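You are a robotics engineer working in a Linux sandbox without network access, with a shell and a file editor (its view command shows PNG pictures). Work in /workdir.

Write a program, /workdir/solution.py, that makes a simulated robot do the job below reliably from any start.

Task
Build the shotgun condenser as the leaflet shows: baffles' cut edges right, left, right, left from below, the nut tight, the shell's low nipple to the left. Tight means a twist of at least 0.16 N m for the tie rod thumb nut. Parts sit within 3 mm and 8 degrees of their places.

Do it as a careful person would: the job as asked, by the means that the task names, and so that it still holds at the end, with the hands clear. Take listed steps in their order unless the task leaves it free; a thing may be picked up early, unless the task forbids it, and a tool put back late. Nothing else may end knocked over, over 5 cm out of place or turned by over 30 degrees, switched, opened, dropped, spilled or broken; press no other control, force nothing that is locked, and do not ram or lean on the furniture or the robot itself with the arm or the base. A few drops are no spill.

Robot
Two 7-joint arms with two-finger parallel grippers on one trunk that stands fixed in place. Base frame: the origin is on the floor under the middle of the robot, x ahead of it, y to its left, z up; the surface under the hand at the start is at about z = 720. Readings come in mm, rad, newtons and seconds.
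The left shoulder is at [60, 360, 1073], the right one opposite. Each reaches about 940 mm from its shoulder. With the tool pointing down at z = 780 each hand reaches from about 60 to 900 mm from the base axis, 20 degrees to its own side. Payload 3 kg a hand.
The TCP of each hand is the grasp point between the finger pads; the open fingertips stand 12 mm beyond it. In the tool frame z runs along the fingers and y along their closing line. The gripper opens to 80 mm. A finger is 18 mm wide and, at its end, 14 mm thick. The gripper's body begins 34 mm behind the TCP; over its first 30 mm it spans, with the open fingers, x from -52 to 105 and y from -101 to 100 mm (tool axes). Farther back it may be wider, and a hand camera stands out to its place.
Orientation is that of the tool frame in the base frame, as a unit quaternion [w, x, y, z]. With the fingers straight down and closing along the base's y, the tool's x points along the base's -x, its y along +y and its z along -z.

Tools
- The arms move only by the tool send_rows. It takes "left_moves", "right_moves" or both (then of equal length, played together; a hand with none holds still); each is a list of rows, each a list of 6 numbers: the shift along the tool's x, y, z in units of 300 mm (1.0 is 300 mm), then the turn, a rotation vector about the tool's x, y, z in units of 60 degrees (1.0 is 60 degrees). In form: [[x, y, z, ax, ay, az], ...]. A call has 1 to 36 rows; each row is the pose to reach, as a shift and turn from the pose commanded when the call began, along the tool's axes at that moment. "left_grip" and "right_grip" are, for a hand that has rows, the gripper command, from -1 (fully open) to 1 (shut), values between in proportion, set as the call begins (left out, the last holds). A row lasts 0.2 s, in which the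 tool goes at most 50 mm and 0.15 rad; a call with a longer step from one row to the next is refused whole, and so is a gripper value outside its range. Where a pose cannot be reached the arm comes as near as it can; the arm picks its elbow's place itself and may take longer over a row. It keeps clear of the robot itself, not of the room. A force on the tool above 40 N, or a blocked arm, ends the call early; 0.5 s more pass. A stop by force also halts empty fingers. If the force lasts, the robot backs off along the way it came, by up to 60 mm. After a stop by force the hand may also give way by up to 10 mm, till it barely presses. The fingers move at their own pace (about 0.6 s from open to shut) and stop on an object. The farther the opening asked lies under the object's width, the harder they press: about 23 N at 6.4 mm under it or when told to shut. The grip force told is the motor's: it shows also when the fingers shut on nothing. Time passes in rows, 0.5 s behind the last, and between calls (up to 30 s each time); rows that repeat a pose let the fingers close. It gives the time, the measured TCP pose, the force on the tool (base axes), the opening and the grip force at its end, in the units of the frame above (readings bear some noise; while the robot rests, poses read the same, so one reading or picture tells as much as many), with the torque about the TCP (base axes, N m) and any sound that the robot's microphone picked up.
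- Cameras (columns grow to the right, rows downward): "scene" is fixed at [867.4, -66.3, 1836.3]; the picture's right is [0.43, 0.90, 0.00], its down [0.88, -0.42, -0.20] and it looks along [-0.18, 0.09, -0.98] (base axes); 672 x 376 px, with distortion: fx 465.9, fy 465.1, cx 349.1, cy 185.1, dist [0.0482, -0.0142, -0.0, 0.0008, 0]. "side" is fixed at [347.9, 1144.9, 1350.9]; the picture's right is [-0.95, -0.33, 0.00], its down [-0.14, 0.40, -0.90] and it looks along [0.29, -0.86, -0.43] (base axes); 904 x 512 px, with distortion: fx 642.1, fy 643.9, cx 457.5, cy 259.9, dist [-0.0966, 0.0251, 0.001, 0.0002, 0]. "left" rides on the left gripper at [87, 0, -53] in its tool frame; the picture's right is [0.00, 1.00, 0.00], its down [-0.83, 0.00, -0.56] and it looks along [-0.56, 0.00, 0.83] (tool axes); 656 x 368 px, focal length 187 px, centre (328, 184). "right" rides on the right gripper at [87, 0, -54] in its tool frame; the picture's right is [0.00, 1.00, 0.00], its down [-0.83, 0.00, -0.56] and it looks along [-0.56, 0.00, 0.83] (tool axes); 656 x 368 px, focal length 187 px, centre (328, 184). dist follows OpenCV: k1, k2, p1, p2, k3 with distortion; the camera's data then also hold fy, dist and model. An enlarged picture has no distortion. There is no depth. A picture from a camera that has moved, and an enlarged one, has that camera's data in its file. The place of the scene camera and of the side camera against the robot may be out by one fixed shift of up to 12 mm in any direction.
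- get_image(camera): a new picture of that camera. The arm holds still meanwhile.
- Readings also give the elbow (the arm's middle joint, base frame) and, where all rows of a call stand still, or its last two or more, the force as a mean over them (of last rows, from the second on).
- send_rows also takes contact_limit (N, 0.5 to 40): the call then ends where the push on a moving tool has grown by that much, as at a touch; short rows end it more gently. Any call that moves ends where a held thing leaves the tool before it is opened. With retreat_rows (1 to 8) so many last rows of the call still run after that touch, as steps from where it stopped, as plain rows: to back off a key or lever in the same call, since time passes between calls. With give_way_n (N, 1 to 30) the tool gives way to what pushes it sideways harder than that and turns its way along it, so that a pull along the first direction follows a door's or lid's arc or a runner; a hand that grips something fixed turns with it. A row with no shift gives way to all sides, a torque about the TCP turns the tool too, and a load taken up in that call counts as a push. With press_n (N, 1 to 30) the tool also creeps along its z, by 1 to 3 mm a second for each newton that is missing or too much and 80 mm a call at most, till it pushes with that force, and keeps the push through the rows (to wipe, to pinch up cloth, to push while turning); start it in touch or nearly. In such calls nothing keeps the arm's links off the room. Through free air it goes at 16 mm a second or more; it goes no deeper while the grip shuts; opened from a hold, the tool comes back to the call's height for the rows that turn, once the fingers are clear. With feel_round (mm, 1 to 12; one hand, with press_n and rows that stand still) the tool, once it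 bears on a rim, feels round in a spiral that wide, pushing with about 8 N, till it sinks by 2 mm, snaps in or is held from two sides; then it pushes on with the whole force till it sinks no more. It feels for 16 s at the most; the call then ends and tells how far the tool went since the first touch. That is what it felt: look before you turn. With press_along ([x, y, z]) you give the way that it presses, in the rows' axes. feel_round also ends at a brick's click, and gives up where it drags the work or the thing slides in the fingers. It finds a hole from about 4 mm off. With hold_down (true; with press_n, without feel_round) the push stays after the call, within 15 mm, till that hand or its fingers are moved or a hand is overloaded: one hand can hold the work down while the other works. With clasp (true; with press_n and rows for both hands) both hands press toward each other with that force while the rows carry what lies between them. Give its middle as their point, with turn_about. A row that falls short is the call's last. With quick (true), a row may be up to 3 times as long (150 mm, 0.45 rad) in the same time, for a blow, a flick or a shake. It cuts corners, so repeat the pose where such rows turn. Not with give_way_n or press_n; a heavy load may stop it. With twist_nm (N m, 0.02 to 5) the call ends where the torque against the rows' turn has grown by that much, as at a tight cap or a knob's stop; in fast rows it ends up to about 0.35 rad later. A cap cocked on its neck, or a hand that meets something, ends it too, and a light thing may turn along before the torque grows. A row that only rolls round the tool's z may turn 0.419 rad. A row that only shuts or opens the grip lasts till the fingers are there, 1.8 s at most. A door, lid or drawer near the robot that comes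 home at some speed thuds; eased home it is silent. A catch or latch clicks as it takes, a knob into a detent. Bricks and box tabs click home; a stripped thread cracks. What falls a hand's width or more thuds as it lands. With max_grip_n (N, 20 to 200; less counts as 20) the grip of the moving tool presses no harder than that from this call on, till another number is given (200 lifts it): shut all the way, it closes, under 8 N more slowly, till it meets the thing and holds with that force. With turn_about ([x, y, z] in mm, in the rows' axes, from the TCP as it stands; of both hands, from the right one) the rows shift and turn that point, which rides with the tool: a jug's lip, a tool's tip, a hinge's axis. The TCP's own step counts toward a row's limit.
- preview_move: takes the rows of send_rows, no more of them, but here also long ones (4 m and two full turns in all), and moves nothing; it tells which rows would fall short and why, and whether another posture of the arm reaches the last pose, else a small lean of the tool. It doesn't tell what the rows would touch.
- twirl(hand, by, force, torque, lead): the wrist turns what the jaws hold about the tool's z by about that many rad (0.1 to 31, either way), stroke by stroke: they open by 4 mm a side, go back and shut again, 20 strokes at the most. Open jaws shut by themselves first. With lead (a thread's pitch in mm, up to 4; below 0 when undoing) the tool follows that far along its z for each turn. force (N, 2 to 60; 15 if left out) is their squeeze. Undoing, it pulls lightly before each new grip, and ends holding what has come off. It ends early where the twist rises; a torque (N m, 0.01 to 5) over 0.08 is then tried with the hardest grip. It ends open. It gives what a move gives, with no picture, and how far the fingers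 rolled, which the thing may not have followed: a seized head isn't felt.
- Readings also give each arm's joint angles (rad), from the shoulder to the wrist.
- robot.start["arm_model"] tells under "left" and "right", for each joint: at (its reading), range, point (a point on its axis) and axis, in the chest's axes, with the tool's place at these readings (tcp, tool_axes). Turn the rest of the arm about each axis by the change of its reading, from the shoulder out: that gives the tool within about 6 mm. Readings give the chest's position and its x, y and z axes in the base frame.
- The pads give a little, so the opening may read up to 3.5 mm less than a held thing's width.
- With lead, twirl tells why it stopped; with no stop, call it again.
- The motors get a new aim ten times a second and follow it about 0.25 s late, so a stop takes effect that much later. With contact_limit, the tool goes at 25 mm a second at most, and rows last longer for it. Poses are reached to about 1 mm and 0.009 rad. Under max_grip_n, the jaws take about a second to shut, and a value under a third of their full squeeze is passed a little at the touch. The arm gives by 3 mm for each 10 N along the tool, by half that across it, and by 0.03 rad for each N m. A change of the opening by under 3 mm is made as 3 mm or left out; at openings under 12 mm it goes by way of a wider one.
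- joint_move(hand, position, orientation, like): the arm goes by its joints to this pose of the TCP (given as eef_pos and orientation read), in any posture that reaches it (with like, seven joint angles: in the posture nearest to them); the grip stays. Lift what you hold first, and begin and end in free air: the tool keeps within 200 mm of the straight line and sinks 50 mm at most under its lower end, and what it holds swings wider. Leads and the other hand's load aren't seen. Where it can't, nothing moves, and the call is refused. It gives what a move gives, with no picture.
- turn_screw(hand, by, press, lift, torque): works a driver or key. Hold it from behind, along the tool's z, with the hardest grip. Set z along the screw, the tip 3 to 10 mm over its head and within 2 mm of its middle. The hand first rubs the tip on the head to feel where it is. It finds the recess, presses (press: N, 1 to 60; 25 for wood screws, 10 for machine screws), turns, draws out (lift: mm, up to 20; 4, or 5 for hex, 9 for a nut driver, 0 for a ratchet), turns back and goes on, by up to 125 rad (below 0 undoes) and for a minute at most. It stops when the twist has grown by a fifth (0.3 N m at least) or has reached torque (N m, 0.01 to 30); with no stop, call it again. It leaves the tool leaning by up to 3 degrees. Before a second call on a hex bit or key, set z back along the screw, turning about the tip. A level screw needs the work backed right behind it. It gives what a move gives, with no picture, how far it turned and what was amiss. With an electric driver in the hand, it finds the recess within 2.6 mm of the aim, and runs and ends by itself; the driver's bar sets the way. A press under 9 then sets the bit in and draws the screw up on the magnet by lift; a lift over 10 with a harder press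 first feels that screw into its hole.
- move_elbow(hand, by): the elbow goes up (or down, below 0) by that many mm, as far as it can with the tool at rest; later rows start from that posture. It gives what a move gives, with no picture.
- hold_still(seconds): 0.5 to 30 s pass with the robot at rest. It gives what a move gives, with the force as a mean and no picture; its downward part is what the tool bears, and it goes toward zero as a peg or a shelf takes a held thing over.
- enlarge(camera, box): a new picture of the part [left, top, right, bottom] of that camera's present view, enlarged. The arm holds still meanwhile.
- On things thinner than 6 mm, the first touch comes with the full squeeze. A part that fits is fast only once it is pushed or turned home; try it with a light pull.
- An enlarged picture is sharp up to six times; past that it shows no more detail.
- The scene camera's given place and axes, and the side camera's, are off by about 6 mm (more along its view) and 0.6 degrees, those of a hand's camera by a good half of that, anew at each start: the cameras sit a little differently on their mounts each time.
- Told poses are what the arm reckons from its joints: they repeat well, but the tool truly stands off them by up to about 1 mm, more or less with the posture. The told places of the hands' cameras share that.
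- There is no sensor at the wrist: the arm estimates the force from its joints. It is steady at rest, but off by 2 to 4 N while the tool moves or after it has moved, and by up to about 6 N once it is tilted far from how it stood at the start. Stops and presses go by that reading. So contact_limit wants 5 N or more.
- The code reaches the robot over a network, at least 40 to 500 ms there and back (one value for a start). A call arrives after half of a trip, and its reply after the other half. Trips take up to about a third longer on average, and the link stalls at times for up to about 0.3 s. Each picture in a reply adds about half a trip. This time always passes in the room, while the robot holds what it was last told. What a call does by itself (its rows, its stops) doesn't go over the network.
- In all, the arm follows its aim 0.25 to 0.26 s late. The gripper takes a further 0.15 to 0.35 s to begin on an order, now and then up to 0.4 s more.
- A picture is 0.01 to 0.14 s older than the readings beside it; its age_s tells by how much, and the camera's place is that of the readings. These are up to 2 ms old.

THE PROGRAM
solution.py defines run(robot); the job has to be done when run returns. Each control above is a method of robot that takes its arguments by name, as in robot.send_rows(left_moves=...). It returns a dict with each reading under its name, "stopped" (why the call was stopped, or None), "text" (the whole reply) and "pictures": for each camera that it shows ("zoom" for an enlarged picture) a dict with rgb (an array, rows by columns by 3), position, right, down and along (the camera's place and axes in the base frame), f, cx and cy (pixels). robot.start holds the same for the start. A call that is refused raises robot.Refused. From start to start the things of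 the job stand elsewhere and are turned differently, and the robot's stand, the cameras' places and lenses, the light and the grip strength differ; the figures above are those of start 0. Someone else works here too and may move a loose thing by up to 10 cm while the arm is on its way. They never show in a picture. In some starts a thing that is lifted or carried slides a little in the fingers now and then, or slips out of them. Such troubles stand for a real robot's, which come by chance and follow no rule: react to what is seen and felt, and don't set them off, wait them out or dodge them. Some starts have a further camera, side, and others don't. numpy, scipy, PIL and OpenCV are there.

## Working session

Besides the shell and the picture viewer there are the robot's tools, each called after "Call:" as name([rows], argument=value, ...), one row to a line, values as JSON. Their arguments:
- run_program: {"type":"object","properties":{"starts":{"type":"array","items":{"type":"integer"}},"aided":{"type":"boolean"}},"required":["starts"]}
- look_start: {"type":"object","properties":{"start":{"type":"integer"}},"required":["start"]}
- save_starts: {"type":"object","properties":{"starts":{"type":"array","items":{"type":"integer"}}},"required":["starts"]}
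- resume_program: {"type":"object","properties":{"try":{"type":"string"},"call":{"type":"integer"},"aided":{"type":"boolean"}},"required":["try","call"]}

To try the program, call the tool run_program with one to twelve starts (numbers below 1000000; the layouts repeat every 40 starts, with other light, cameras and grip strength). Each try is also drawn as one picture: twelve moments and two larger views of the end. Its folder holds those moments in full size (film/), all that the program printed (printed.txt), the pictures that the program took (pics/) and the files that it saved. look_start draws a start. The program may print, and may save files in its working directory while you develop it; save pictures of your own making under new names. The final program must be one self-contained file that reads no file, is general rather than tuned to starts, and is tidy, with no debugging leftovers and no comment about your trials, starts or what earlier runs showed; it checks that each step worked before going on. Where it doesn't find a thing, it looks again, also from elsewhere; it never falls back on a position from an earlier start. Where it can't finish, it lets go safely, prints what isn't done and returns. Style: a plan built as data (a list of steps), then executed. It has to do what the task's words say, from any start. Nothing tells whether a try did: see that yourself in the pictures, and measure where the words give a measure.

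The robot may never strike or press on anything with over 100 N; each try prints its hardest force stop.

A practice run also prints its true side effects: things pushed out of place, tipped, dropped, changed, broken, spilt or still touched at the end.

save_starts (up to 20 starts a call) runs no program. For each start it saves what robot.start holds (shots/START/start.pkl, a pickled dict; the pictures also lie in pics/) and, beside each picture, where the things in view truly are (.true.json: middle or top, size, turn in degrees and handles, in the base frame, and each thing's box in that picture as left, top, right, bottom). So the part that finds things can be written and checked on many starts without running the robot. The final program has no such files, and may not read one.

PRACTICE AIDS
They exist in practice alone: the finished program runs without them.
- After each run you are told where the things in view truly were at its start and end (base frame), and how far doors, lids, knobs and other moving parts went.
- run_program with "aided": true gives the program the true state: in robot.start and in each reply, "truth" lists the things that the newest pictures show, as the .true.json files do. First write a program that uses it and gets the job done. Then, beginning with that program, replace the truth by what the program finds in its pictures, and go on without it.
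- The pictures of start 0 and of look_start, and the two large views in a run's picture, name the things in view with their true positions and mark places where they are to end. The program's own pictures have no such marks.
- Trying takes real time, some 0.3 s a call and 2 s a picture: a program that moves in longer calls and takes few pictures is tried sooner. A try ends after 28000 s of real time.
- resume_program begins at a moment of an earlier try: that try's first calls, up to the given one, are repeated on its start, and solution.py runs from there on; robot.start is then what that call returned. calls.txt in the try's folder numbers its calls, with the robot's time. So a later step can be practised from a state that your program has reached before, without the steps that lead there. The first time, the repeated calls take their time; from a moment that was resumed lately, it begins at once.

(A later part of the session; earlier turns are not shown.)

```bash
cd /workdir && cat src/10_geometry.py src/20_kit.py
```

```text
"""Builds the shotgun condenser.

The hand cameras are calibrated on the condenser's base. Every part is then found by matching
its edges, taken, measured in the fingers against the base, put on and checked in a picture.
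Lengths are in mm, angles in degrees unless a name says otherwise, poses are 4 x 4 matrices.
"""
import functools
import itertools
from dataclasses import dataclass, replace

import cv2
import numpy as np
from scipy.ndimage import maximum_filter1d
from scipy.spatial.transform import Rotation

# ---------------------------------------------------------------- poses

X, Y, Z = np.eye(3)
DOWN = np.diag([-1.0, 1.0, -1.0, 1.0])


def shift(x=0.0, y=0.0, z=0.0):
    pose = np.eye(4)
    pose[:3, 3] = x, y, z
    return pose


def turn(axis, degrees):
    pose = np.eye(4)
    pose[:3, :3] = Rotation.from_rotvec(np.multiply(axis, degrees), degrees=True).as_matrix()
    return pose


def inverse(pose):
    return np.linalg.inv(pose)


def apply(pose, points):
    return np.asarray(points, float) @ pose[:3, :3].T + pose[:3, 3]


def unit(vectors):
    return vectors / (np.linalg.norm(vectors, axis=-1, keepdims=True) + 1e-12)


def rotation_of(pose):
    """The pose's turn as a rotation vector."""
    return Rotation.from_matrix(pose[:3, :3]).as_rotvec(degrees=True)


def twist(vector):
    """The pose of a shift and a rotation vector."""
    return shift(*vector[:3]) @ turn(vector[3:], 1.0)


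def about(point, motion):
    """The motion, carried out about a point."""
    return shift(*point) @ motion @ shift(*-np.asarray(point))


def raised(pose, height):
    return shift(z=height) @ pose


def apart(a, b):
    """The distance and the angle between two poses."""
    change = inverse(a) @ b
    return np.linalg.norm(change[:3, 3]), np.degrees(np.arccos(np.clip((change[:3, :3].trace() - 1) / 2, -1, 1)))


def angle_between(a, b):
    return np.degrees(np.arccos(np.clip(unit(a) @ unit(b), -1, 1)))


def bearing(vector):
    return np.degrees(np.arctan2(vector[1], vector[0]))


def wrap(degrees, middle=0.0, period=360.0):
    return (degrees - middle + period / 2) % period - period / 2 + middle


def tool_turn(yaw, pitch=0.0, roll=0.0):
    """Fingers down; a positive pitch points them away from the hand's camera."""
    return turn(Z, yaw) @ turn(X, roll) @ turn(Y, -pitch) @ DOWN


def tool_angles(pose):
    """The yaw, pitch and roll of tool_turn."""
    return np.degrees([np.arctan2(-pose[0, 1], pose[1, 1]), np.arctan2(-pose[2, 0], -pose[2, 2]),
                       np.arcsin(np.clip(pose[2, 1], -1, 1))])


# ---------------------------------------------------------------- shapes

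class Solids:
    """Boxes and cylinders, each given as (pose of its middle, half sizes, is round)."""

    def __init__(self, members):
        self.members = list(members)
        self.poses = np.array([m[0] for m in self.members]).reshape(-1, 4, 4)
        self.halves = np.array([m[1] for m in self.members], float).reshape(-1, 1, 3)
        self.round = np.array([m[2] for m in self.members], bool).reshape(-1, 1)

    def __add__(self, other):
        return Solids(self.members + other.members)

    def at(self, pose):
        return Solids((pose @ p, half, is_round) for p, half, is_round in self.members)

    def near(self, point, distance):
        return Solids(itertools.compress(self.members, self.distances(np.array([point]))[:, 0] < distance))

    def local(self, points):
        return (points[None] - self.poses[:, None, :3, 3]) @ self.poses[:, :3, :3]

    def distances(self, points):
        local = self.local(points)
        over = np.abs(local) - self.halves
        radial = np.hypot(local[..., 0], local[..., 1]) - self.halves[..., 0]
        over[..., 0] = np.where(self.round, radial, over[..., 0])
        over[..., 1] = np.where(self.round, -1e3, over[..., 1])
        outside = np.linalg.norm(np.maximum(over, 0), axis=-1)
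        return outside + np.minimum(over.max(-1), 0)

    def distance(self, points):
        """The least distance of the points from the solids, below zero inside one."""
        return self.distances(points).min(initial=1e3)

    def hide(self, points, eye):
        """Which of the points a solid hides from the eye."""
        start = self.local(points)
        way = self.local(eye[None]) - start + 1e-9
        half = self.halves - 0.25
        ends = np.stack([(-half - start) / way, (half - start) / way])
        enter, leave = ends.min(0).max(-1), ends.max(0).min(-1)
        a = (way[..., :2] ** 2).sum(-1)
        b = (way[..., :2] * start[..., :2]).sum(-1)
        root = np.sqrt(np.maximum(b * b - a * ((start[..., :2] ** 2).sum(-1) - half[..., 0] ** 2), 0))
        enter = np.where(self.round, np.maximum(enter, (-b - root) / a), enter)
        leave = np.where(self.round, np.minimum(leave, (-b + root) / a), leave)
        return (np.maximum(enter, 0) < np.minimum(leave, 1)).any(0)


class Shape:
    """A rigid thing: its sharp edges, its round walls, its solids and points on its surface."""

    def __init__(self):
        self.edges = np.zeros((0, 2, 3))
        self.walls = []
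        self.solids = Solids([])
        self.cloud = np.zeros((0, 3))

    def joined(self, other, pose=np.eye(4)):
        both = Shape()
        both.edges = self.edges
        both.add_edge(apply(pose, other.edges[:, 0]), other.edges[:, 1] @ pose[:3, :3].T)
        both.walls = self.walls + [(apply(pose, a), apply(pose, b), ra, rb) for a, b, ra, rb in other.walls]
        both.solids = self.solids + other.solids.at(pose)
        both.cloud = np.concatenate([self.cloud, apply(pose, other.cloud)])
        return both

    def near(self, point, distance):
        """The solids and surface points about a place."""
        piece = Shape()
        piece.solids = self.solids.near(point, distance)
        piece.cloud = self.cloud[np.linalg.norm(self.cloud - point, axis=1) < distance]
        return piece

    def clearance(self, other, pose):
        """The gap to another shape that stands at the pose."""
        return min(self.solids.distance(apply(pose, other.cloud)),
                   other.solids.distance(apply(inverse(pose), self.cloud)))

    @staticmethod
    def circle(radius, z, count):
        angles = (np.arange(count) + 0.5) * 2 * np.pi / count
        out = np.stack([np.cos(angles), np.sin(angles), np.zeros(count)], 1)
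        return radius * out + z * Z, np.cross(Z, out)

    def add_edge(self, points, tangents):
        self.edges = np.concatenate([self.edges, np.stack([points, tangents], 1)])
        return self

    def ring(self, radius, z, on=np.eye(4)):
        points, tangents = self.circle(radius, z, int(20 + 2 * radius))
        return self.add_edge(apply(on, points), tangents @ on[:3, :3].T)

    def line(self, a, b):
        way = np.subtract(b, a, dtype=float)
        count = int(4 + np.linalg.norm(way) / 6)
        points = np.add(a, np.linspace(0.1, 0.9, count)[:, None] * way)
        return self.add_edge(points, np.tile(unit(way), (count, 1)))

    def keep_edges(self, test):
        self.edges = self.edges[test(self.edges[:, 0])]
        return self

    def barrel(self, z0, z1, r0, r1=None, on=np.eye(4), outlined=True, bevel=0.0):
        """A cylinder, or a cone's frustum, along z; bevelled ends hide nothing."""
        r1 = r0 if r1 is None else r1
        if outlined:
            self.walls.append((apply(on, z0 * Z), apply(on, z1 * Z), r0, r1))
        count = 1 if r0 == r1 else 5
        heights, radii = np.linspace(z0 + bevel, z1 - bevel, count + 1), np.linspace(r0, r1, count + 1)
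        for k in range(count):
            radius, half = radii[k:k + 2].min(), (heights[k + 1] - heights[k]) / 2
            self.solids += Solids([(on @ shift(z=heights[k] + half), (radius, radius, half), True)])
        for t in np.linspace(0, 1, int(2 + (z1 - z0) / 12)):
            radius = r0 + t * (r1 - r0)
            points = self.circle(radius, z0 + t * (z1 - z0), int(6 + 1.2 * radius))[0]
            self.cloud = np.concatenate([self.cloud, apply(on, points)])
        return self

    def box(self, xs, ys, zs, on=np.eye(4), spacing=20.0):
        low, high = np.sort([xs, ys, zs], axis=1).T.astype(float)
        self.solids += Solids([(on @ shift(*(low + high) / 2), (high - low) / 2, False)])
        if spacing:
            steps = [np.linspace(a, b, int(2 + (b - a) / spacing)) for a, b in zip(low, high)]
            grid = np.stack(np.meshgrid(*steps), -1).reshape(-1, 3)
            on_edge = ((grid == low) | (grid == high)).sum(1) >= 2
            self.cloud = np.concatenate([self.cloud, apply(on, grid[on_edge])])
        return self

    def outline(self, pose, eye, blockers=None):
        """Points and tangents of the edges that show from the eye, well clear of the blockers' own."""
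        eye_local = apply(inverse(pose), eye)
        pieces = [self.edges]
        for a, b, ra, rb in self.walls:
            length = np.linalg.norm(b - a)
            axis = (b - a) / length
            height = (eye_local - a) @ axis
            out = eye_local - a - height * axis
            cosine = (ra + (rb - ra) * height / length) / (np.linalg.norm(out) + 1e-9)
            if abs(cosine) > 0.9:
                continue
            t = np.linspace(0.08, 0.92, int(5 + length / 4))[:, None]
            for side in (-1, 1):
                rim = cosine * unit(out) + side * np.sqrt(1 - cosine ** 2) * np.cross(axis, unit(out))
                way = b + rb * rim - a - ra * rim
                pieces.append(np.stack([a + ra * rim + t * way, np.tile(unit(way), (len(t), 1))], 1))
        edges = np.concatenate(pieces)
        edges = edges[~self.solids.hide(edges[:, 0], eye_local)]
        points, tangents = apply(pose, edges[:, 0]), edges[:, 1] @ pose[:3, :3].T
        if blockers is not None:
            aside = 0.8 * unit(np.cross(Z, eye - points))
            shown = ~(blockers.hide(points + aside, eye) | blockers.hide(points - aside, eye))
            points, tangents = points[shown], tangents[shown]
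        return points, tangents


# ---------------------------------------------------------------- the kit
# A part's origin is the middle of its underside as built. The station's origin is where the
# tie rod's axis meets the mat's top.

HOLES = [(11, 11), (11, -11), (-11, -11), (-11, 11)]
TABLE_Z, PLATE_Z, SEAT_Z, PLUG_Z, ROD_TIP_Z = -12.0, 16.0, 36.0, 48.0, 151.5
TUBE_LENGTH, SHELL_LENGTH, SPACER_HEIGHT, BAFFLE_THICKNESS, SHEET_THICKNESS = 103.0, 103.1, 15.0, 2.5, 6.0
TUBE_TOP_Z, CUT_Y = SEAT_Z + TUBE_LENGTH, 13.5
MAT_X, MAT_Y, PLATE_X, PLATE_Y = (-171, 131), (-422, 422), (-60, 60), (-90, 90)
TUBE_PEGS = [(80, y) for y in (180, 240, 300, 360)]
BAFFLE_PINS = [(0, y) for y in (135, 215, 295, 375)]
SPACER_PEGS = [(-80, y) for y in (165, 215, 265, 315, 365)]
SHEET_PIN, NUT_PEG, SHELL_DISC = (-60, -190), (-60, -290), (65, -220)
PIN_SEAT_Z = 12.0
EASEL_FOOT_X, EASEL_Y, EASEL_LEAN = (165, 280), (70, 700), 30.0


def base_shape():
    shape = Shape().box(PLATE_X, PLATE_Y, (0, PLATE_Z))
    corners = [(-59.3, -89.3), (59.3, -89.3), (59.3, 89.3), (-59.3, 89.3)]
    for a, b in zip(corners, corners[1:] + corners[:1]):
        shape.line((*a, PLATE_Z), (*b, PLATE_Z))
    for z0, z1, radius in ((PLATE_Z, 22, 42), (22, SEAT_Z, 28.5), (SEAT_Z, PLUG_Z, 25)):
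        shape.barrel(z0, z1, radius).ring(radius, z0).ring(radius, z1)
    for hole in HOLES:
        shape.ring(7.45, PLUG_Z, shift(*hole))
    return shape.barrel(PLUG_Z, ROD_TIP_Z, 2.42)


def tube_shape():
    shape = Shape().barrel(0, TUBE_LENGTH, 6.35, bevel=1.5)
    return shape.ring(5.85, 0).ring(5.85, TUBE_LENGTH).ring(5.35, TUBE_LENGTH)


def tube_tops_shape():
    shape = Shape()
    for hole in HOLES:
        shape.ring(5.85, 0, shift(*hole)).ring(5.35, 0, shift(*hole))
    return shape


def spacer_shape():
    shape = Shape().barrel(0, SPACER_HEIGHT, 7.2)
    for z in (0, SPACER_HEIGHT):
        shape.ring(7.2, z).ring(3.85, z)
    return shape


def baffle_shape():
    top = BAFFLE_THICKNESS
    shape = Shape().barrel(0, top, 24.85, outlined=False).ring(24.85, 0).ring(24.85, top).ring(3.55, top)
    for hole in HOLES:
        shape.ring(7.27, top, shift(*hole))
    shape.keep_edges(lambda points: points[:, 1] < CUT_Y - 0.5)
    shape.cloud = shape.cloud[shape.cloud[:, 1] < CUT_Y]
    return shape.line((-4.2, CUT_Y, top), (4.2, CUT_Y, top))


def sheet_shape():
    top = SHEET_THICKNESS
    shape = Shape().barrel(0, top, 24.85, outlined=False).ring(24.85, 0).ring(24.85, top).ring(3.9, top)
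    for hole in HOLES:
        shape.ring(7.65, top, shift(*hole))
    return shape


def nut_shape():
    shape = Shape().barrel(0, 5, 7.5, outlined=False).barrel(5, 14.2, 11.7).barrel(13, 15, 10.7, outlined=False)
    for radius, z in ((2.9, 0), (3.7, 0), (7.5, 0), (7.5, 5), (11.7, 5.1), (10.72, 15), (2.9, 15)):
        shape.ring(radius, z)
    return shape


def shell_shape(nipples=True):
    """The low nipple points along +y."""
    shape = Shape().barrel(0, SHELL_LENGTH, 27, bevel=0.3).ring(26.85, 0).ring(26.85, SHELL_LENGTH)
    for z, side in ((29.8, 1), (SHELL_LENGTH - 29.8, -1)) if nipples else ():
        on = shift(z=z) @ turn(X, -90 * side)
        shape.barrel(28, 45.3, 6.35, on=on).barrel(45.3, 52.3, 7.25, 5.65, on=on)
        shape.ring(7.25, 45.3, on).ring(5.65, 52.3, on)
    return shape


def cone_shape():
    shape = Shape().barrel(0, 17.9, 28.5).barrel(17.9, 48, 25.8, 11.3).barrel(48, 68.1, 11.3)
    return shape.ring(28.5, 0).ring(28.5, 17.9).ring(11.3, 48).ring(11.3, 68.1).ring(10.07, 68.1)


def fixtures_shape():
    """The table and its neighbour, and the mat with its pegs."""
    shape = Shape().box((-800, 800), (-1200, 1200), (TABLE_Z - 60, TABLE_Z), spacing=None)
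    shape.box((-800, 800), (590, 1200), (TABLE_Z - 60, 15), spacing=None)
    shape.box(MAT_X, MAT_Y, (TABLE_Z - 60, 0), spacing=None)
    posts = ([(p, 5.2, 25) for p in TUBE_PEGS] + [(p, 2.6, 8) for p in SPACER_PEGS]
             + [(p, 9, PIN_SEAT_Z) for p in BAFFLE_PINS + [SHEET_PIN]]
             + [(p, 2.6, 19) for p in BAFFLE_PINS + [SHEET_PIN]] + [(NUT_PEG, 2.2, 5), (SHELL_DISC, 23, 6)])
    for place, radius, height in posts:
        shape.barrel(0, height, radius, on=shift(*place))
    return shape


def easel_shape(parts):
    """The room that the leaflet's easel may take, as near as the parts in front of it allow."""
    points = np.concatenate([part.cloud for part in parts] + [np.zeros((0, 3))])
    x, _, z = points[points[:, 1] > EASEL_Y[0]].T
    foot = np.clip((x - (z - TABLE_Z) * np.tan(np.radians(EASEL_LEAN))).max(initial=0), *EASEL_FOOT_X)
    return Shape().box((0, 30), EASEL_Y, (0, 300), on=shift(foot, 0, TABLE_Z) @ turn(Y, EASEL_LEAN), spacing=None)


@functools.lru_cache(maxsize=None)
def finger_shape(opening):
    """The fingers in the tool's frame."""
    shape = Shape()
    for side in (-1, 1):
        inner = side * opening / 2
        shape.box((-9, 9), (inner, inner + side * 14), (-7, 12), spacing=6)
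        shape.box((-10, 10), (inner + side * 6, inner + side * 21), (-16, -7), spacing=10)
        shape.box((-11, 11), (inner + side * 3, inner + side * 27), (-34, -16), spacing=10)
    return shape


def palm_shape():
    """The gripper's body, its camera and the wrist in the tool's frame, with some room to spare."""
    return (Shape().box((-25, 25), (-105, 105), (-105, -31)).box((-59, 35), (-27, 27), (-105, -48))
            .box((22, 117), (-23, 23), (-120, -52)).box((-65, 65), (-65, 65), (-270, -105), spacing=60))


def snag_shape(opening):
    """Where something must be that has stopped the fingertips."""
    shape = Shape()
    for side in (-1, 1):
        shape.box((-9, 9), (side * opening / 2, side * (opening / 2 + 14)), (12, 16))
    return shape


BASE, TUBE_TOPS, PALM = base_shape(), tube_tops_shape(), palm_shape()
GROUND = BASE.joined(fixtures_shape())


def resting(shape, pose):
    """The pose, raised or lowered till the shape's lowest point is on the mat's level."""
    return raised(pose, -apply(pose, shape.cloud)[:, 2].min())


@dataclass(eq=False)
class Kind:
    """A kind of part: how it looks, how it can lie and how it can be held."""
    name: str
    shape: Shape
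    height: float
    width: float                    # between the fingers
    grips: tuple                    # where on its axis the pads can take it; the first is for building it in
    attitudes: dict                 # for each tilt in which it can rest, the yaws that look different
    tolerance: float                # the step in which it is searched for
    sure: float = 0.62              # the evidence that shows it to be there
    lean: float = 18.0              # how far from level it may be let go, and still settle
    homes: tuple = ()               # its poses on the kit's pegs
    period: int = 0                 # the turn about its axis that leaves it the same; 0 for any
    flip: np.ndarray = None         # the axis of a half turn with which it may as well be built in
    spins: tuple = tuple(range(0, 360, 15))     # the tool's yaws at which it can be held
    plain: Shape = None             # its shape without the features on its side

    @property
    def middle(self):
        return self.height / 2 * Z

    @property
    def body(self):
        return self.plain or self.shape

    @property
    def is_flat(self):
        return self.height < self.width / 4

    def rests(self, tilts):
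        """Its poses on the mat's level, with its middle over the origin."""
        return [resting(self.shape, turn(Z, yaw) @ turn(Y, tilt) @ shift(*-self.middle))
                for tilt in tilts for yaw in self.attitudes[tilt]]


TUBE = Kind("tube", tube_shape(), TUBE_LENGTH, 12.7, (97, 70, 51.5), {0: [0], 90: range(0, 180, 6)}, 2.0, lean=0,
            flip=X, homes=tuple(shift(*peg) for peg in TUBE_PEGS))
SPACER = Kind("spacer", spacer_shape(), SPACER_HEIGHT, 14.4, (10,), {0: [0], 90: range(0, 180, 15)}, 1.2, flip=X)
BAFFLE = Kind("baffle", baffle_shape(), BAFFLE_THICKNESS, 49.7, (1,), {0: range(0, 360, 15)}, 1.5, period=360, flip=Y,
              homes=tuple(shift(*pin, PIN_SEAT_Z) @ turn(Z, 180 * k) for k, pin in enumerate(BAFFLE_PINS)),
              spins=(75, 90, 105, 255, 270, 285))
SHEET = Kind("tube sheet", sheet_shape(), SHEET_THICKNESS, 49.7, (4,), {0: range(0, 90, 15)}, 1.5, period=90, flip=X,
             homes=(shift(*SHEET_PIN, PIN_SEAT_Z),))
NUT = Kind("thumb nut", nut_shape(), 15.0, 23.0, (10,), {0: [0], 180: [0], 90: range(0, 360, 20)}, 1.2)
SHELL = Kind("shell", shell_shape(), SHELL_LENGTH, 54.4, (95, 51.5, 9), {0: [0], 90: range(-90, 90, 6)}, 2.0,
             sure=0.5, lean=9, period=360, plain=shell_shape(nipples=False))
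CONE = Kind("cone", cone_shape(), 68.0, 22.6, (60,), {0: [0], 16: range(0, 360, 45), 109: range(0, 360, 15)}, 2.0)


@dataclass(eq=False)
class Part:
    kind: Kind
    pose: np.ndarray

    @property
    def middle(self):
        return apply(self.pose, self.kind.middle)

    @property
    def cloud(self):
        return apply(self.pose, self.kind.shape.cloud)

    @property
    def tilt(self):
        return angle_between(self.pose[:3, 2], Z)

    @property
    def lies(self):
        return 45 < self.tilt < 135

    @property
    def ground_gap(self):
        return GROUND.solids.distance(np.vstack([self.cloud, self.pose[:3, 3]]))

    @property
    def is_propped(self):
        """Whether it is a flat part that may have something under it."""
        return self.kind.is_flat and (self.tilt > 4 or self.ground_gap > 2)

    def bears(self, other):
        """Whether the other part lies on this one."""
        relative = [inverse(raised(self.pose, height)) @ other.pose for height in (3, 6, 9)]
        return (other.middle[2] > self.middle[2] + 2
                and any(self.kind.shape.clearance(other.kind.shape, pose) < -1 for pose in relative))

    def poses(self):
        """Its pose, and the same turned over where that makes no difference."""
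        if self.kind.flip is None:
            return [self.pose]
        return [self.pose, self.pose @ about(self.kind.middle, turn(self.kind.flip, 180))]


def with_parts(shape, parts):
    return functools.reduce(lambda whole, part: whole.joined(part.kind.shape, part.pose), parts, shape)
```

```bash
cd /workdir && cat src/30_vision.py src/35_finding.py
```

```text
# ---------------------------------------------------------------- matching shapes to pictures

def told_pose(picture):
    """The camera's pose as the picture gives it."""
    u, _, vt = np.linalg.svd(np.array([picture["right"], picture["down"], picture["along"]], float).T)
    pose = shift(*picture["position"])
    pose[:3, :3] = u @ vt
    return pose


def pieced(tiles):
    """One picture of tiles that lie one above the other, their exposures evened out."""
    even = [tiles[0].astype(np.float32)]
    for tile in tiles[1:]:
        even.append(tile * np.median((even[-1][-2:].mean(0) + 1) / (tile[:2].mean(0) + 1), axis=0))
    whole = np.concatenate(even)
    return whole * np.mean(tiles) / whole.mean()


class View:
    """A picture and its camera in the station's frame; mount corrects the camera's told pose."""

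    def __init__(self, picture, station, mount, blockers=None):
        self.told = inverse(station) @ told_pose(picture)
        self.camera = self.told @ mount
        self.focal = picture["f"]
        self.centre = np.array([picture["cx"], picture["cy"]], float)
        self.image = cv2.GaussianBlur(picture["rgb"].astype(np.float32), (0, 0), 0.8)
        self.size = np.array(self.image.shape[1::-1])
        self.blockers = blockers
        self.fields = {}

    @property
    def eye(self):
        return self.camera[:3, 3]

    def local(self, points):
        return (np.asarray(points, float) - self.eye) @ self.camera[:3, :3]

    def project(self, points):
        local = self.local(points)
        return self.centre + self.focal * local[..., :2] / np.maximum(local[..., 2:], 1.0)

    def pixels_per_mm(self, point):
        return self.focal / max(self.local(point)[2], 20.0)

    def shows(self, pixels, margin=2):
        return ((pixels > margin) & (pixels < self.size - 1 - margin)).all(-1)

    def outline(self, shape, pose, blocked=True):
        """The shape's unhidden edge points, their pixels, and the edge's normals there."""
        points, tangents = shape.outline(pose, self.eye, self.blockers if blocked else None)
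        pixels = self.project(points)
        along = unit(self.project(points + 0.1 * tangents) - pixels)
        return points, pixels, along[:, ::-1] * (1, -1)

    def edge_field(self, scale):
        """Edge strength (0 to 1) and doubled edge angle as a complex picture, shrunk by scale."""
        if scale not in self.fields:
            image = cv2.resize(self.image, None, fx=1 / scale, fy=1 / scale, interpolation=cv2.INTER_AREA)
            if scale > 1:
                image = cv2.GaussianBlur(image, (0, 0), 0.6)
            slope = (cv2.Sobel(image, -1, 1, 0) + 1j * cv2.Sobel(image, -1, 0, 1)) / 8
            doubled = (slope * slope).sum(-1) / ((np.abs(slope) ** 2).sum(-1) + 16.0)
            self.fields[scale] = np.pad(doubled, 1).astype(np.complex64)
        return self.fields[scale]

    def agreement(self, shape, pose, offsets, tolerance, most_points):
        """How well the picture's edges follow the outline, for each offset of the pose."""
        points, _, normals = self.outline(shape, pose, blocked=np.ptp(offsets) < 40)
        if len(points) < 8:
            return np.zeros(len(offsets))
        chosen = np.linspace(0, len(points) - 1, min(len(points), most_points)).astype(int)
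        scale = int(np.clip(round(tolerance * self.pixels_per_mm(points.mean(0))), 1, 16))
        edge_field = self.edge_field(scale)
        local = (self.local(points[chosen])[None] + (offsets @ self.camera[:3, :3])[:, None]).astype(np.float32)
        zoom = np.float32(self.focal / scale) / np.maximum(local[..., 2], 1)
        origin = ((self.centre + 0.5) / scale + 1).astype(np.float32)
        columns = np.clip(local[..., 0] * zoom + origin[0], 0, edge_field.shape[1] - 1).astype(np.int32)
        rows = np.clip(local[..., 1] * zoom + origin[1], 0, edge_field.shape[0] - 1).astype(np.int32)
        expected = (normals[chosen, 0] - 1j * normals[chosen, 1]) ** 2
        return (edge_field[rows, columns] * expected.astype(np.complex64)).real.mean(1)

    def nearest_edges(self, pixels, normals, reach):
        """The signed distance along each normal to the likeliest edge, and a weight for it."""
        steps = np.arange(-reach - 1, reach + 1.01, 0.5)
        line = pixels[:, None] + normals[:, None] * steps[:, None]
        along = (normals[:, ::-1] * (1, -1))[:, None]
        colours = sum(cv2.remap(self.image, (line + k * along).astype(np.float32), None, cv2.INTER_LINEAR,
                                borderMode=cv2.BORDER_REPLICATE) for k in (-1, 0, 1)) / 3
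        slope = np.linalg.norm(colours[:, 2:] - colours[:, :-2], axis=2)
        before, here, after, steps = slope[:, :-2], slope[:, 1:-1], slope[:, 2:], steps[2:-2]
        merit = ((here >= after) & (here > before)) * np.minimum(here, 15) * np.exp(-(steps / reach) ** 2)
        best = np.arange(len(pixels)), merit.argmax(1)
        bend = np.minimum(before[best] - 2 * here[best] + after[best], -1e-6)
        distance = steps[best[1]] + np.clip(0.25 * (before[best] - after[best]) / bend, -0.5, 0.5)
        return distance, np.clip((here[best] - 1.5) / 5, 0, 1) * (merit[best] > 0)

    def constraints(self, shape, pose, reach_mm):
        """Edge points, how their pixels move across the edge per mm, their misses and weights."""
        points, pixels, normals = self.outline(shape, pose)
        shown = self.shows(pixels)
        if not shown.any():
            return np.zeros((0, 3)), np.zeros((0, 3)), np.zeros(0), np.zeros(0), np.zeros(0)
        points, pixels, normals = points[shown], pixels[shown], normals[shown]
        reach = float(np.clip(round(reach_mm * self.pixels_per_mm(points.mean(0))), 2, 24))
        misses, weights = self.nearest_edges(pixels, normals, reach)
        depthwise = -((pixels - self.centre) * normals).sum(1, keepdims=True)
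        slopes = np.hstack([self.focal * normals, depthwise]) / self.local(points)[:, 2:]
        return points, slopes @ self.camera[:3, :3].T, misses, weights, np.full(len(points), reach)


def motion_rows(points, slopes, pose):
    """How the edge pixels move with a twist in the pose's own axes."""
    axes = pose[:3, :3]
    return np.hstack([slopes @ axes, np.radians(np.cross(points - pose[:3, 3], slopes) @ axes)])


def robust_step(rows, misses, weights, reaches, spread, so_far):
    """The change that best explains the misses, held back by the prior's spread."""
    prior = 1 / np.maximum(spread, 1e-4) ** 2
    step = np.zeros(len(prior))
    for _ in range(6):
        trust = weights / (1 + (3 * (misses - rows @ step) / reaches) ** 2) ** 2
        step = np.linalg.solve((rows.T * trust) @ rows + np.diag(prior), (rows.T * trust) @ misses - prior * so_far)
    return step


def quality(views, shape, pose):
    """The share of the outline that the pictures bear out, from about 0 to 1."""
    return float(np.mean([v.agreement(shape, pose, np.zeros((1, 3)), 0.25, 999)[0] for v in views]))


def refine(views, shape, pose, spread, pivot=None, reach=2.0):
    """Fits the pose to the edges; spread is its doubt as a twist about the pivot's axes."""
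    pivot = pose if pivot is None else pivot
    relative, total = inverse(pivot) @ pose, np.zeros(6)
    for reach_mm in np.geomspace(reach, 0.35, 7):
        found = [v.constraints(shape, pivot @ relative, reach_mm) for v in views]
        points, slopes, *rest = map(np.concatenate, zip(*found))
        step = robust_step(motion_rows(points, slopes, pivot), *rest, np.array(spread, float), total)
        pivot, total = pivot @ twist(step), total + step
    return pivot @ relative


def search(views, shape, poses, offsets, tolerance, count=1, most_points=70):
    """The best matches among the poses, each tried at all offsets, as (score, pose)."""
    matches = []
    for pose in poses:
        scores = sum(v.agreement(shape, pose, offsets, tolerance, most_points) for v in views) / len(views)
        for _ in range(count):
            best = scores.argmax()
            matches.append((float(scores[best]), shift(*offsets[best]) @ pose))
            scores[np.linalg.norm(offsets - offsets[best], axis=1) < 5 * tolerance] = -1
    return sorted(matches, key=lambda match: -match[0])


def grid(step, x=0.0, y=0.0, z=0.0):
    """Offsets within the given distances from zero."""
    axes = [step * np.arange(-int(size / step), int(size / step) + 1) for size in (x, y, z)]
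    return np.stack(np.meshgrid(*axes), -1).reshape(-1, 3)


def calibrate(views, pose):
    """The base's pose and the camera's mount that together fit views from several sides."""
    spread = np.array([20, 20, 20, 0.1, 0.1, 5, 4, 4, 4, 0.5, 0.5, 0.5])
    mount, total = np.eye(4), np.zeros(12)
    seen = [search([v], BASE, [pose], grid(1.0, 14, 14), 1.0, most_points=200)[0][1] for v in views]
    for stage, reach_mm in enumerate((0, 0, 2.5, 2.0, 1.5, 1.0, 0.7, 0.5, 0.4, 0.4)):
        blocks = []
        for view, rough in zip(views, seen):
            points, slopes, misses, weights, reaches = view.constraints(BASE, pose, reach_mm)
            if stage < 2:
                view_shift = view.told @ inverse(view.camera) @ (pose[:3, 3].tolist() + [1])
                misses = slopes @ (view.camera[:3, :3] @ view.told[:3, :3].T @ (rough[:3, 3] - view_shift[:3]))
                weights, reaches = np.full(len(points), 0.005), np.full(len(points), 60.0)
            rows = np.hstack([motion_rows(points, slopes, pose), -motion_rows(points, slopes, view.camera)])
            blocks.append((rows, misses, weights, reaches))
        step = robust_step(*map(np.concatenate, zip(*blocks)), spread, total)
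        pose, mount, total = pose @ twist(step[:6]), mount @ twist(step[6:]), total + step
        for view in views:
            view.camera = view.told @ mount
    return pose, mount


# ---------------------------------------------------------------- finding parts

LEVELS = (TABLE_Z, 0.0, 6.0, PIN_SEAT_Z, PLATE_Z)
LEVEL_FIT, FREE_FIT = (3, 3, 0.3, 0, 0, 8), (3, 3, 3, 8, 8, 8)
FIRM_HOLD, LOOSE_HOLD = (0.5, 0.5, 0.5, 0.4, 0.4, 1.5), (4, 1, 4, 0.7, 8, 4)


def credit(view, part):
    """A weight for a match, small where much of it is hidden or where a lying part has the wrong colour."""
    body = 0.2 * part.middle + 0.8 * part.cloud
    pixels = view.project(body)
    columns, rows = pixels[view.shows(pixels) & ~view.blockers.hide(body, view.eye)].astype(int).T
    red, _, blue = view.image[rows, columns].T
    warm = ((red > 1.3 * blue) | (red > np.maximum(248, blue + 15))).sum() / max(len(red), 1)
    return min(1.0, 2.5 * len(red) / len(body)) * (min(1.0, 3 * warm) if part.lies else 1.0)


def evidence(view, part):
    return quality([view], part.kind.body, part.pose) * credit(view, part)


def best_of(view, parts):
    return max(((evidence(view, part), part) for part in parts), key=lambda match: match[0], default=(0.0, None))


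def borne(view, part):
    """The part, slid along the line of sight onto each top that can bear it."""
    sight = part.middle - view.eye
    for level in LEVELS:
        moved = Part(part.kind, shift(*sight * (level - part.cloud[:, 2].min()) / sight[2]) @ part.pose)
        if GROUND.solids.distance(moved.cloud) > -4 and moved.ground_gap < 1.5:
            yield moved


def spun(view, part, span=180):
    """The part, turned about its axis if its side features then match better."""
    shape = part.kind.shape
    if part.kind.plain is None:
        return part
    spins = [part.pose @ turn(Z, angle) for angle in range(-span, span + 1, 2)]
    rough = sorted(spins, key=lambda pose: -view.agreement(shape, pose, np.zeros((1, 3)), 0.8, 999)[0])
    fits = [refine([view], shape, pose, (0, 0, 0, 0, 0, 5), reach=1.5) for pose in (part.pose, *rough[:4])]
    return Part(part.kind, max(fits, key=lambda pose: quality([view], shape, pose)))


def fitted(view, part, spread):
    kind = part.kind
    return Part(kind, refine([view], kind.body, part.pose, spread, shift(*part.middle), 1.5 * kind.tolerance))


def centred(view, part):
    """The part, slid and swung a little on its level to where it matches best."""
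    kind = part.kind
    swings = np.arange(-4.5, 5, 1.5) if part.lies else [0]
    poses = [about(part.middle, turn(Z, swing)) @ part.pose for swing in swings]
    offsets = grid(kind.tolerance / 2, 4 * kind.tolerance, 4 * kind.tolerance)
    return Part(kind, search([view], kind.body, poses, offsets, kind.tolerance / 2)[0][1])


def levelled(view, rough):
    """The best fit on a level top near a rough pose, as (evidence, part)."""
    starts = [centred(view, part) for part in borne(view, centred(view, rough))] or [rough]
    start_of = {twin: start for start in starts for twin in look_alikes(fitted(view, start, LEVEL_FIT))}
    score, best = best_of(view, start_of)
    return score, Part(rough.kind, raised(best.pose, (start_of[best].pose - best.pose)[2, 3]))


def leanings(view, part):
    """Rough matches of the part, tipped and lifted in the ways that change its picture least."""
    kind, sight = part.kind, unit(view.eye - part.middle)
    across = unit(np.cross(sight, part.pose[:3, 2]))
    poses = [about(part.middle, turn(apply(turn(sight, heading), across), angle)) @ part.pose
             for heading in range(0, 360, 30) for angle in (6, 12, 19, 27, 36)]
    sideways = grid(kind.tolerance / 2, 2 * kind.tolerance, 2 * kind.tolerance)
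    offsets = np.concatenate([sideways + depth * sight for depth in range(-12, 25, 4)])
    return [Part(kind, pose) for _, pose in search([view], kind.body, poses, offsets, kind.tolerance / 2)[:3]]


def look_alikes(part):
    """The part, and for a baffle the turns that leave its holes where they are."""
    turns = (0, 90, 180, 270) if part.kind is BAFFLE else (0,)
    return [Part(part.kind, part.pose @ turn(Z, angle)) for angle in turns]


def settled(view, rough, thorough=False):
    """The best fit near a rough pose, as (evidence, part): on a level top, or else propped up by something."""
    score, level = levelled(view, rough)
    sprawls = rough.kind.is_flat or (rough.lies and rough.kind.height > 50)
    starts = [level] + (leanings(view, level) if thorough and sprawls and 0.2 < score < 0.8 else [])
    fits = [fitted(view, fitted(view, start, FREE_FIT), FREE_FIT) for start in starts]
    fits = [fit for fit in fits if -4 < GROUND.solids.distance(fit.cloud) < (15 if sprawls else 2.5)]
    free_score, free = best_of(view, [twin for fit in fits for twin in look_alikes(fit)])
    return (free_score, free) if free_score > score + 0.15 else (score, level)


def ground_level(places):
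    """The height of the base's plate, the mat or the table."""
    def within(xs, ys):
        return ((places > (xs[0], ys[0])) & (places < (xs[1], ys[1]))).all(1)

    return np.select([within(PLATE_X, PLATE_Y), within(MAT_X, MAT_Y)], [PLATE_Z, 0.0], TABLE_Z)


def pieces(middle, half, largest):
    """The middles of equal pieces of an area, and their half size."""
    counts = np.ceil(np.divide(half, largest)).astype(int)
    size = np.divide(half, counts)
    return [middle + (2 * np.array(k) + 1) * size - half for k in np.ndindex(*counts)], size


def leads(view, kind, middle, half, tilts, level=None):
    """Matches of a kind of part in an area, as (evidence, part)."""
    places, size = pieces(middle, half, 50)
    matches = []
    for place in places:
        offsets = grid(kind.tolerance, *size + kind.tolerance)
        offsets[:, 2] = ground_level(offsets[:, :2] + place) if level is None else level
        poses = [shift(*place) @ rest for rest in kind.rests(tilts)]
        matches += search([view], kind.body, poses, offsets, kind.tolerance, count=4)
    distinct = []
    for part in [Part(kind, pose) for score, pose in sorted(matches, key=lambda m: -m[0])[:200] if score > 0.2]:
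        if len(distinct) < 8 and all(np.linalg.norm(part.middle - other.middle) > 6 for other in distinct):
            distinct += [part] if credit(view, part) > 0.75 else []
    return [settled(view, part) for part in distinct]


def identified(view, part):
    """The best fit where a part is thought to be, as (evidence, part); if that is poor, in each attitude."""
    kind = part.kind
    score, seen = settled(view, part, thorough=True)
    for tilt in kind.attitudes if score < 0.75 else ():
        for other in leads(view, kind, part.middle[:2], (10, 10), [tilt], part.cloud[:, 2].min()):
            if other[0] > score + 0.05:
                score, seen = other
    return score, spun(view, seen)


def in_fingers(view, part, tool):
    """The best fit of a held part, as (quality, part); it may have slid or tipped between the pads."""
    kind, shape = part.kind, part.kind.body

    def weight(pose):
        """Small for a flat part seen edge on, which fits any straight line."""
        facing = abs(unit(view.eye - pose[:3, 3]) @ pose[:3, 2])
        return np.sqrt(min(1.0, facing / 0.3)) if kind.is_flat else 1.0

    pivot = tool @ shift(z=4)
    tips = np.arange(-60, 60.1, np.clip(150 / kind.height, 1.5, 3))
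    poses = [pivot @ turn(Y, tip) @ inverse(pivot) @ part.pose for tip in tips]
    matches = search([view], shape, poses, grid(1.0, 10, 0, 14) @ tool[:3, :3].T, 1.0, most_points=120)
    slid = sorted(matches, key=lambda match: -match[0] * weight(match[1]))[:3]
    trials = [(1.0, part.pose, FIRM_HOLD), (0.96, part.pose, LOOSE_HOLD)]
    trials += [(0.87, pose, LOOSE_HOLD) for _, pose in slid]
    fits = [(odds, refine([view], shape, pose, spread, pivot)) for odds, pose, spread in trials]
    note("fits", *[f"{quality([view], shape, f):.2f}{show(inverse(pivot) @ f @ inverse(part.pose) @ pivot)}" for _, f in fits[:3]])  #dev
    best = max(fits, key=lambda fit: fit[0] * quality([view], shape, fit[1]) * weight(fit[1]))[1]
    return quality([view], shape, best), spun(view, Part(kind, best), 16)


def bundle_twist(view, base):
    """How far the tubes' tops are turned about the rod, as (quality, angle)."""
    poses = [base @ shift(z=TUBE_TOP_Z) @ turn(Z, angle) for angle in np.arange(-18, 18.1, 1.5)]
    rough = search([view], TUBE_TOPS, poses, grid(0.5, 2.5, 2.5), 0.5, most_points=999)[0][1]
    pose = refine([view], TUBE_TOPS, rough, (1, 1, 0.05, 0, 0, 2), reach=0.8)
    return quality([view], TUBE_TOPS, pose), rotation_of(inverse(base) @ pose)[2]
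```

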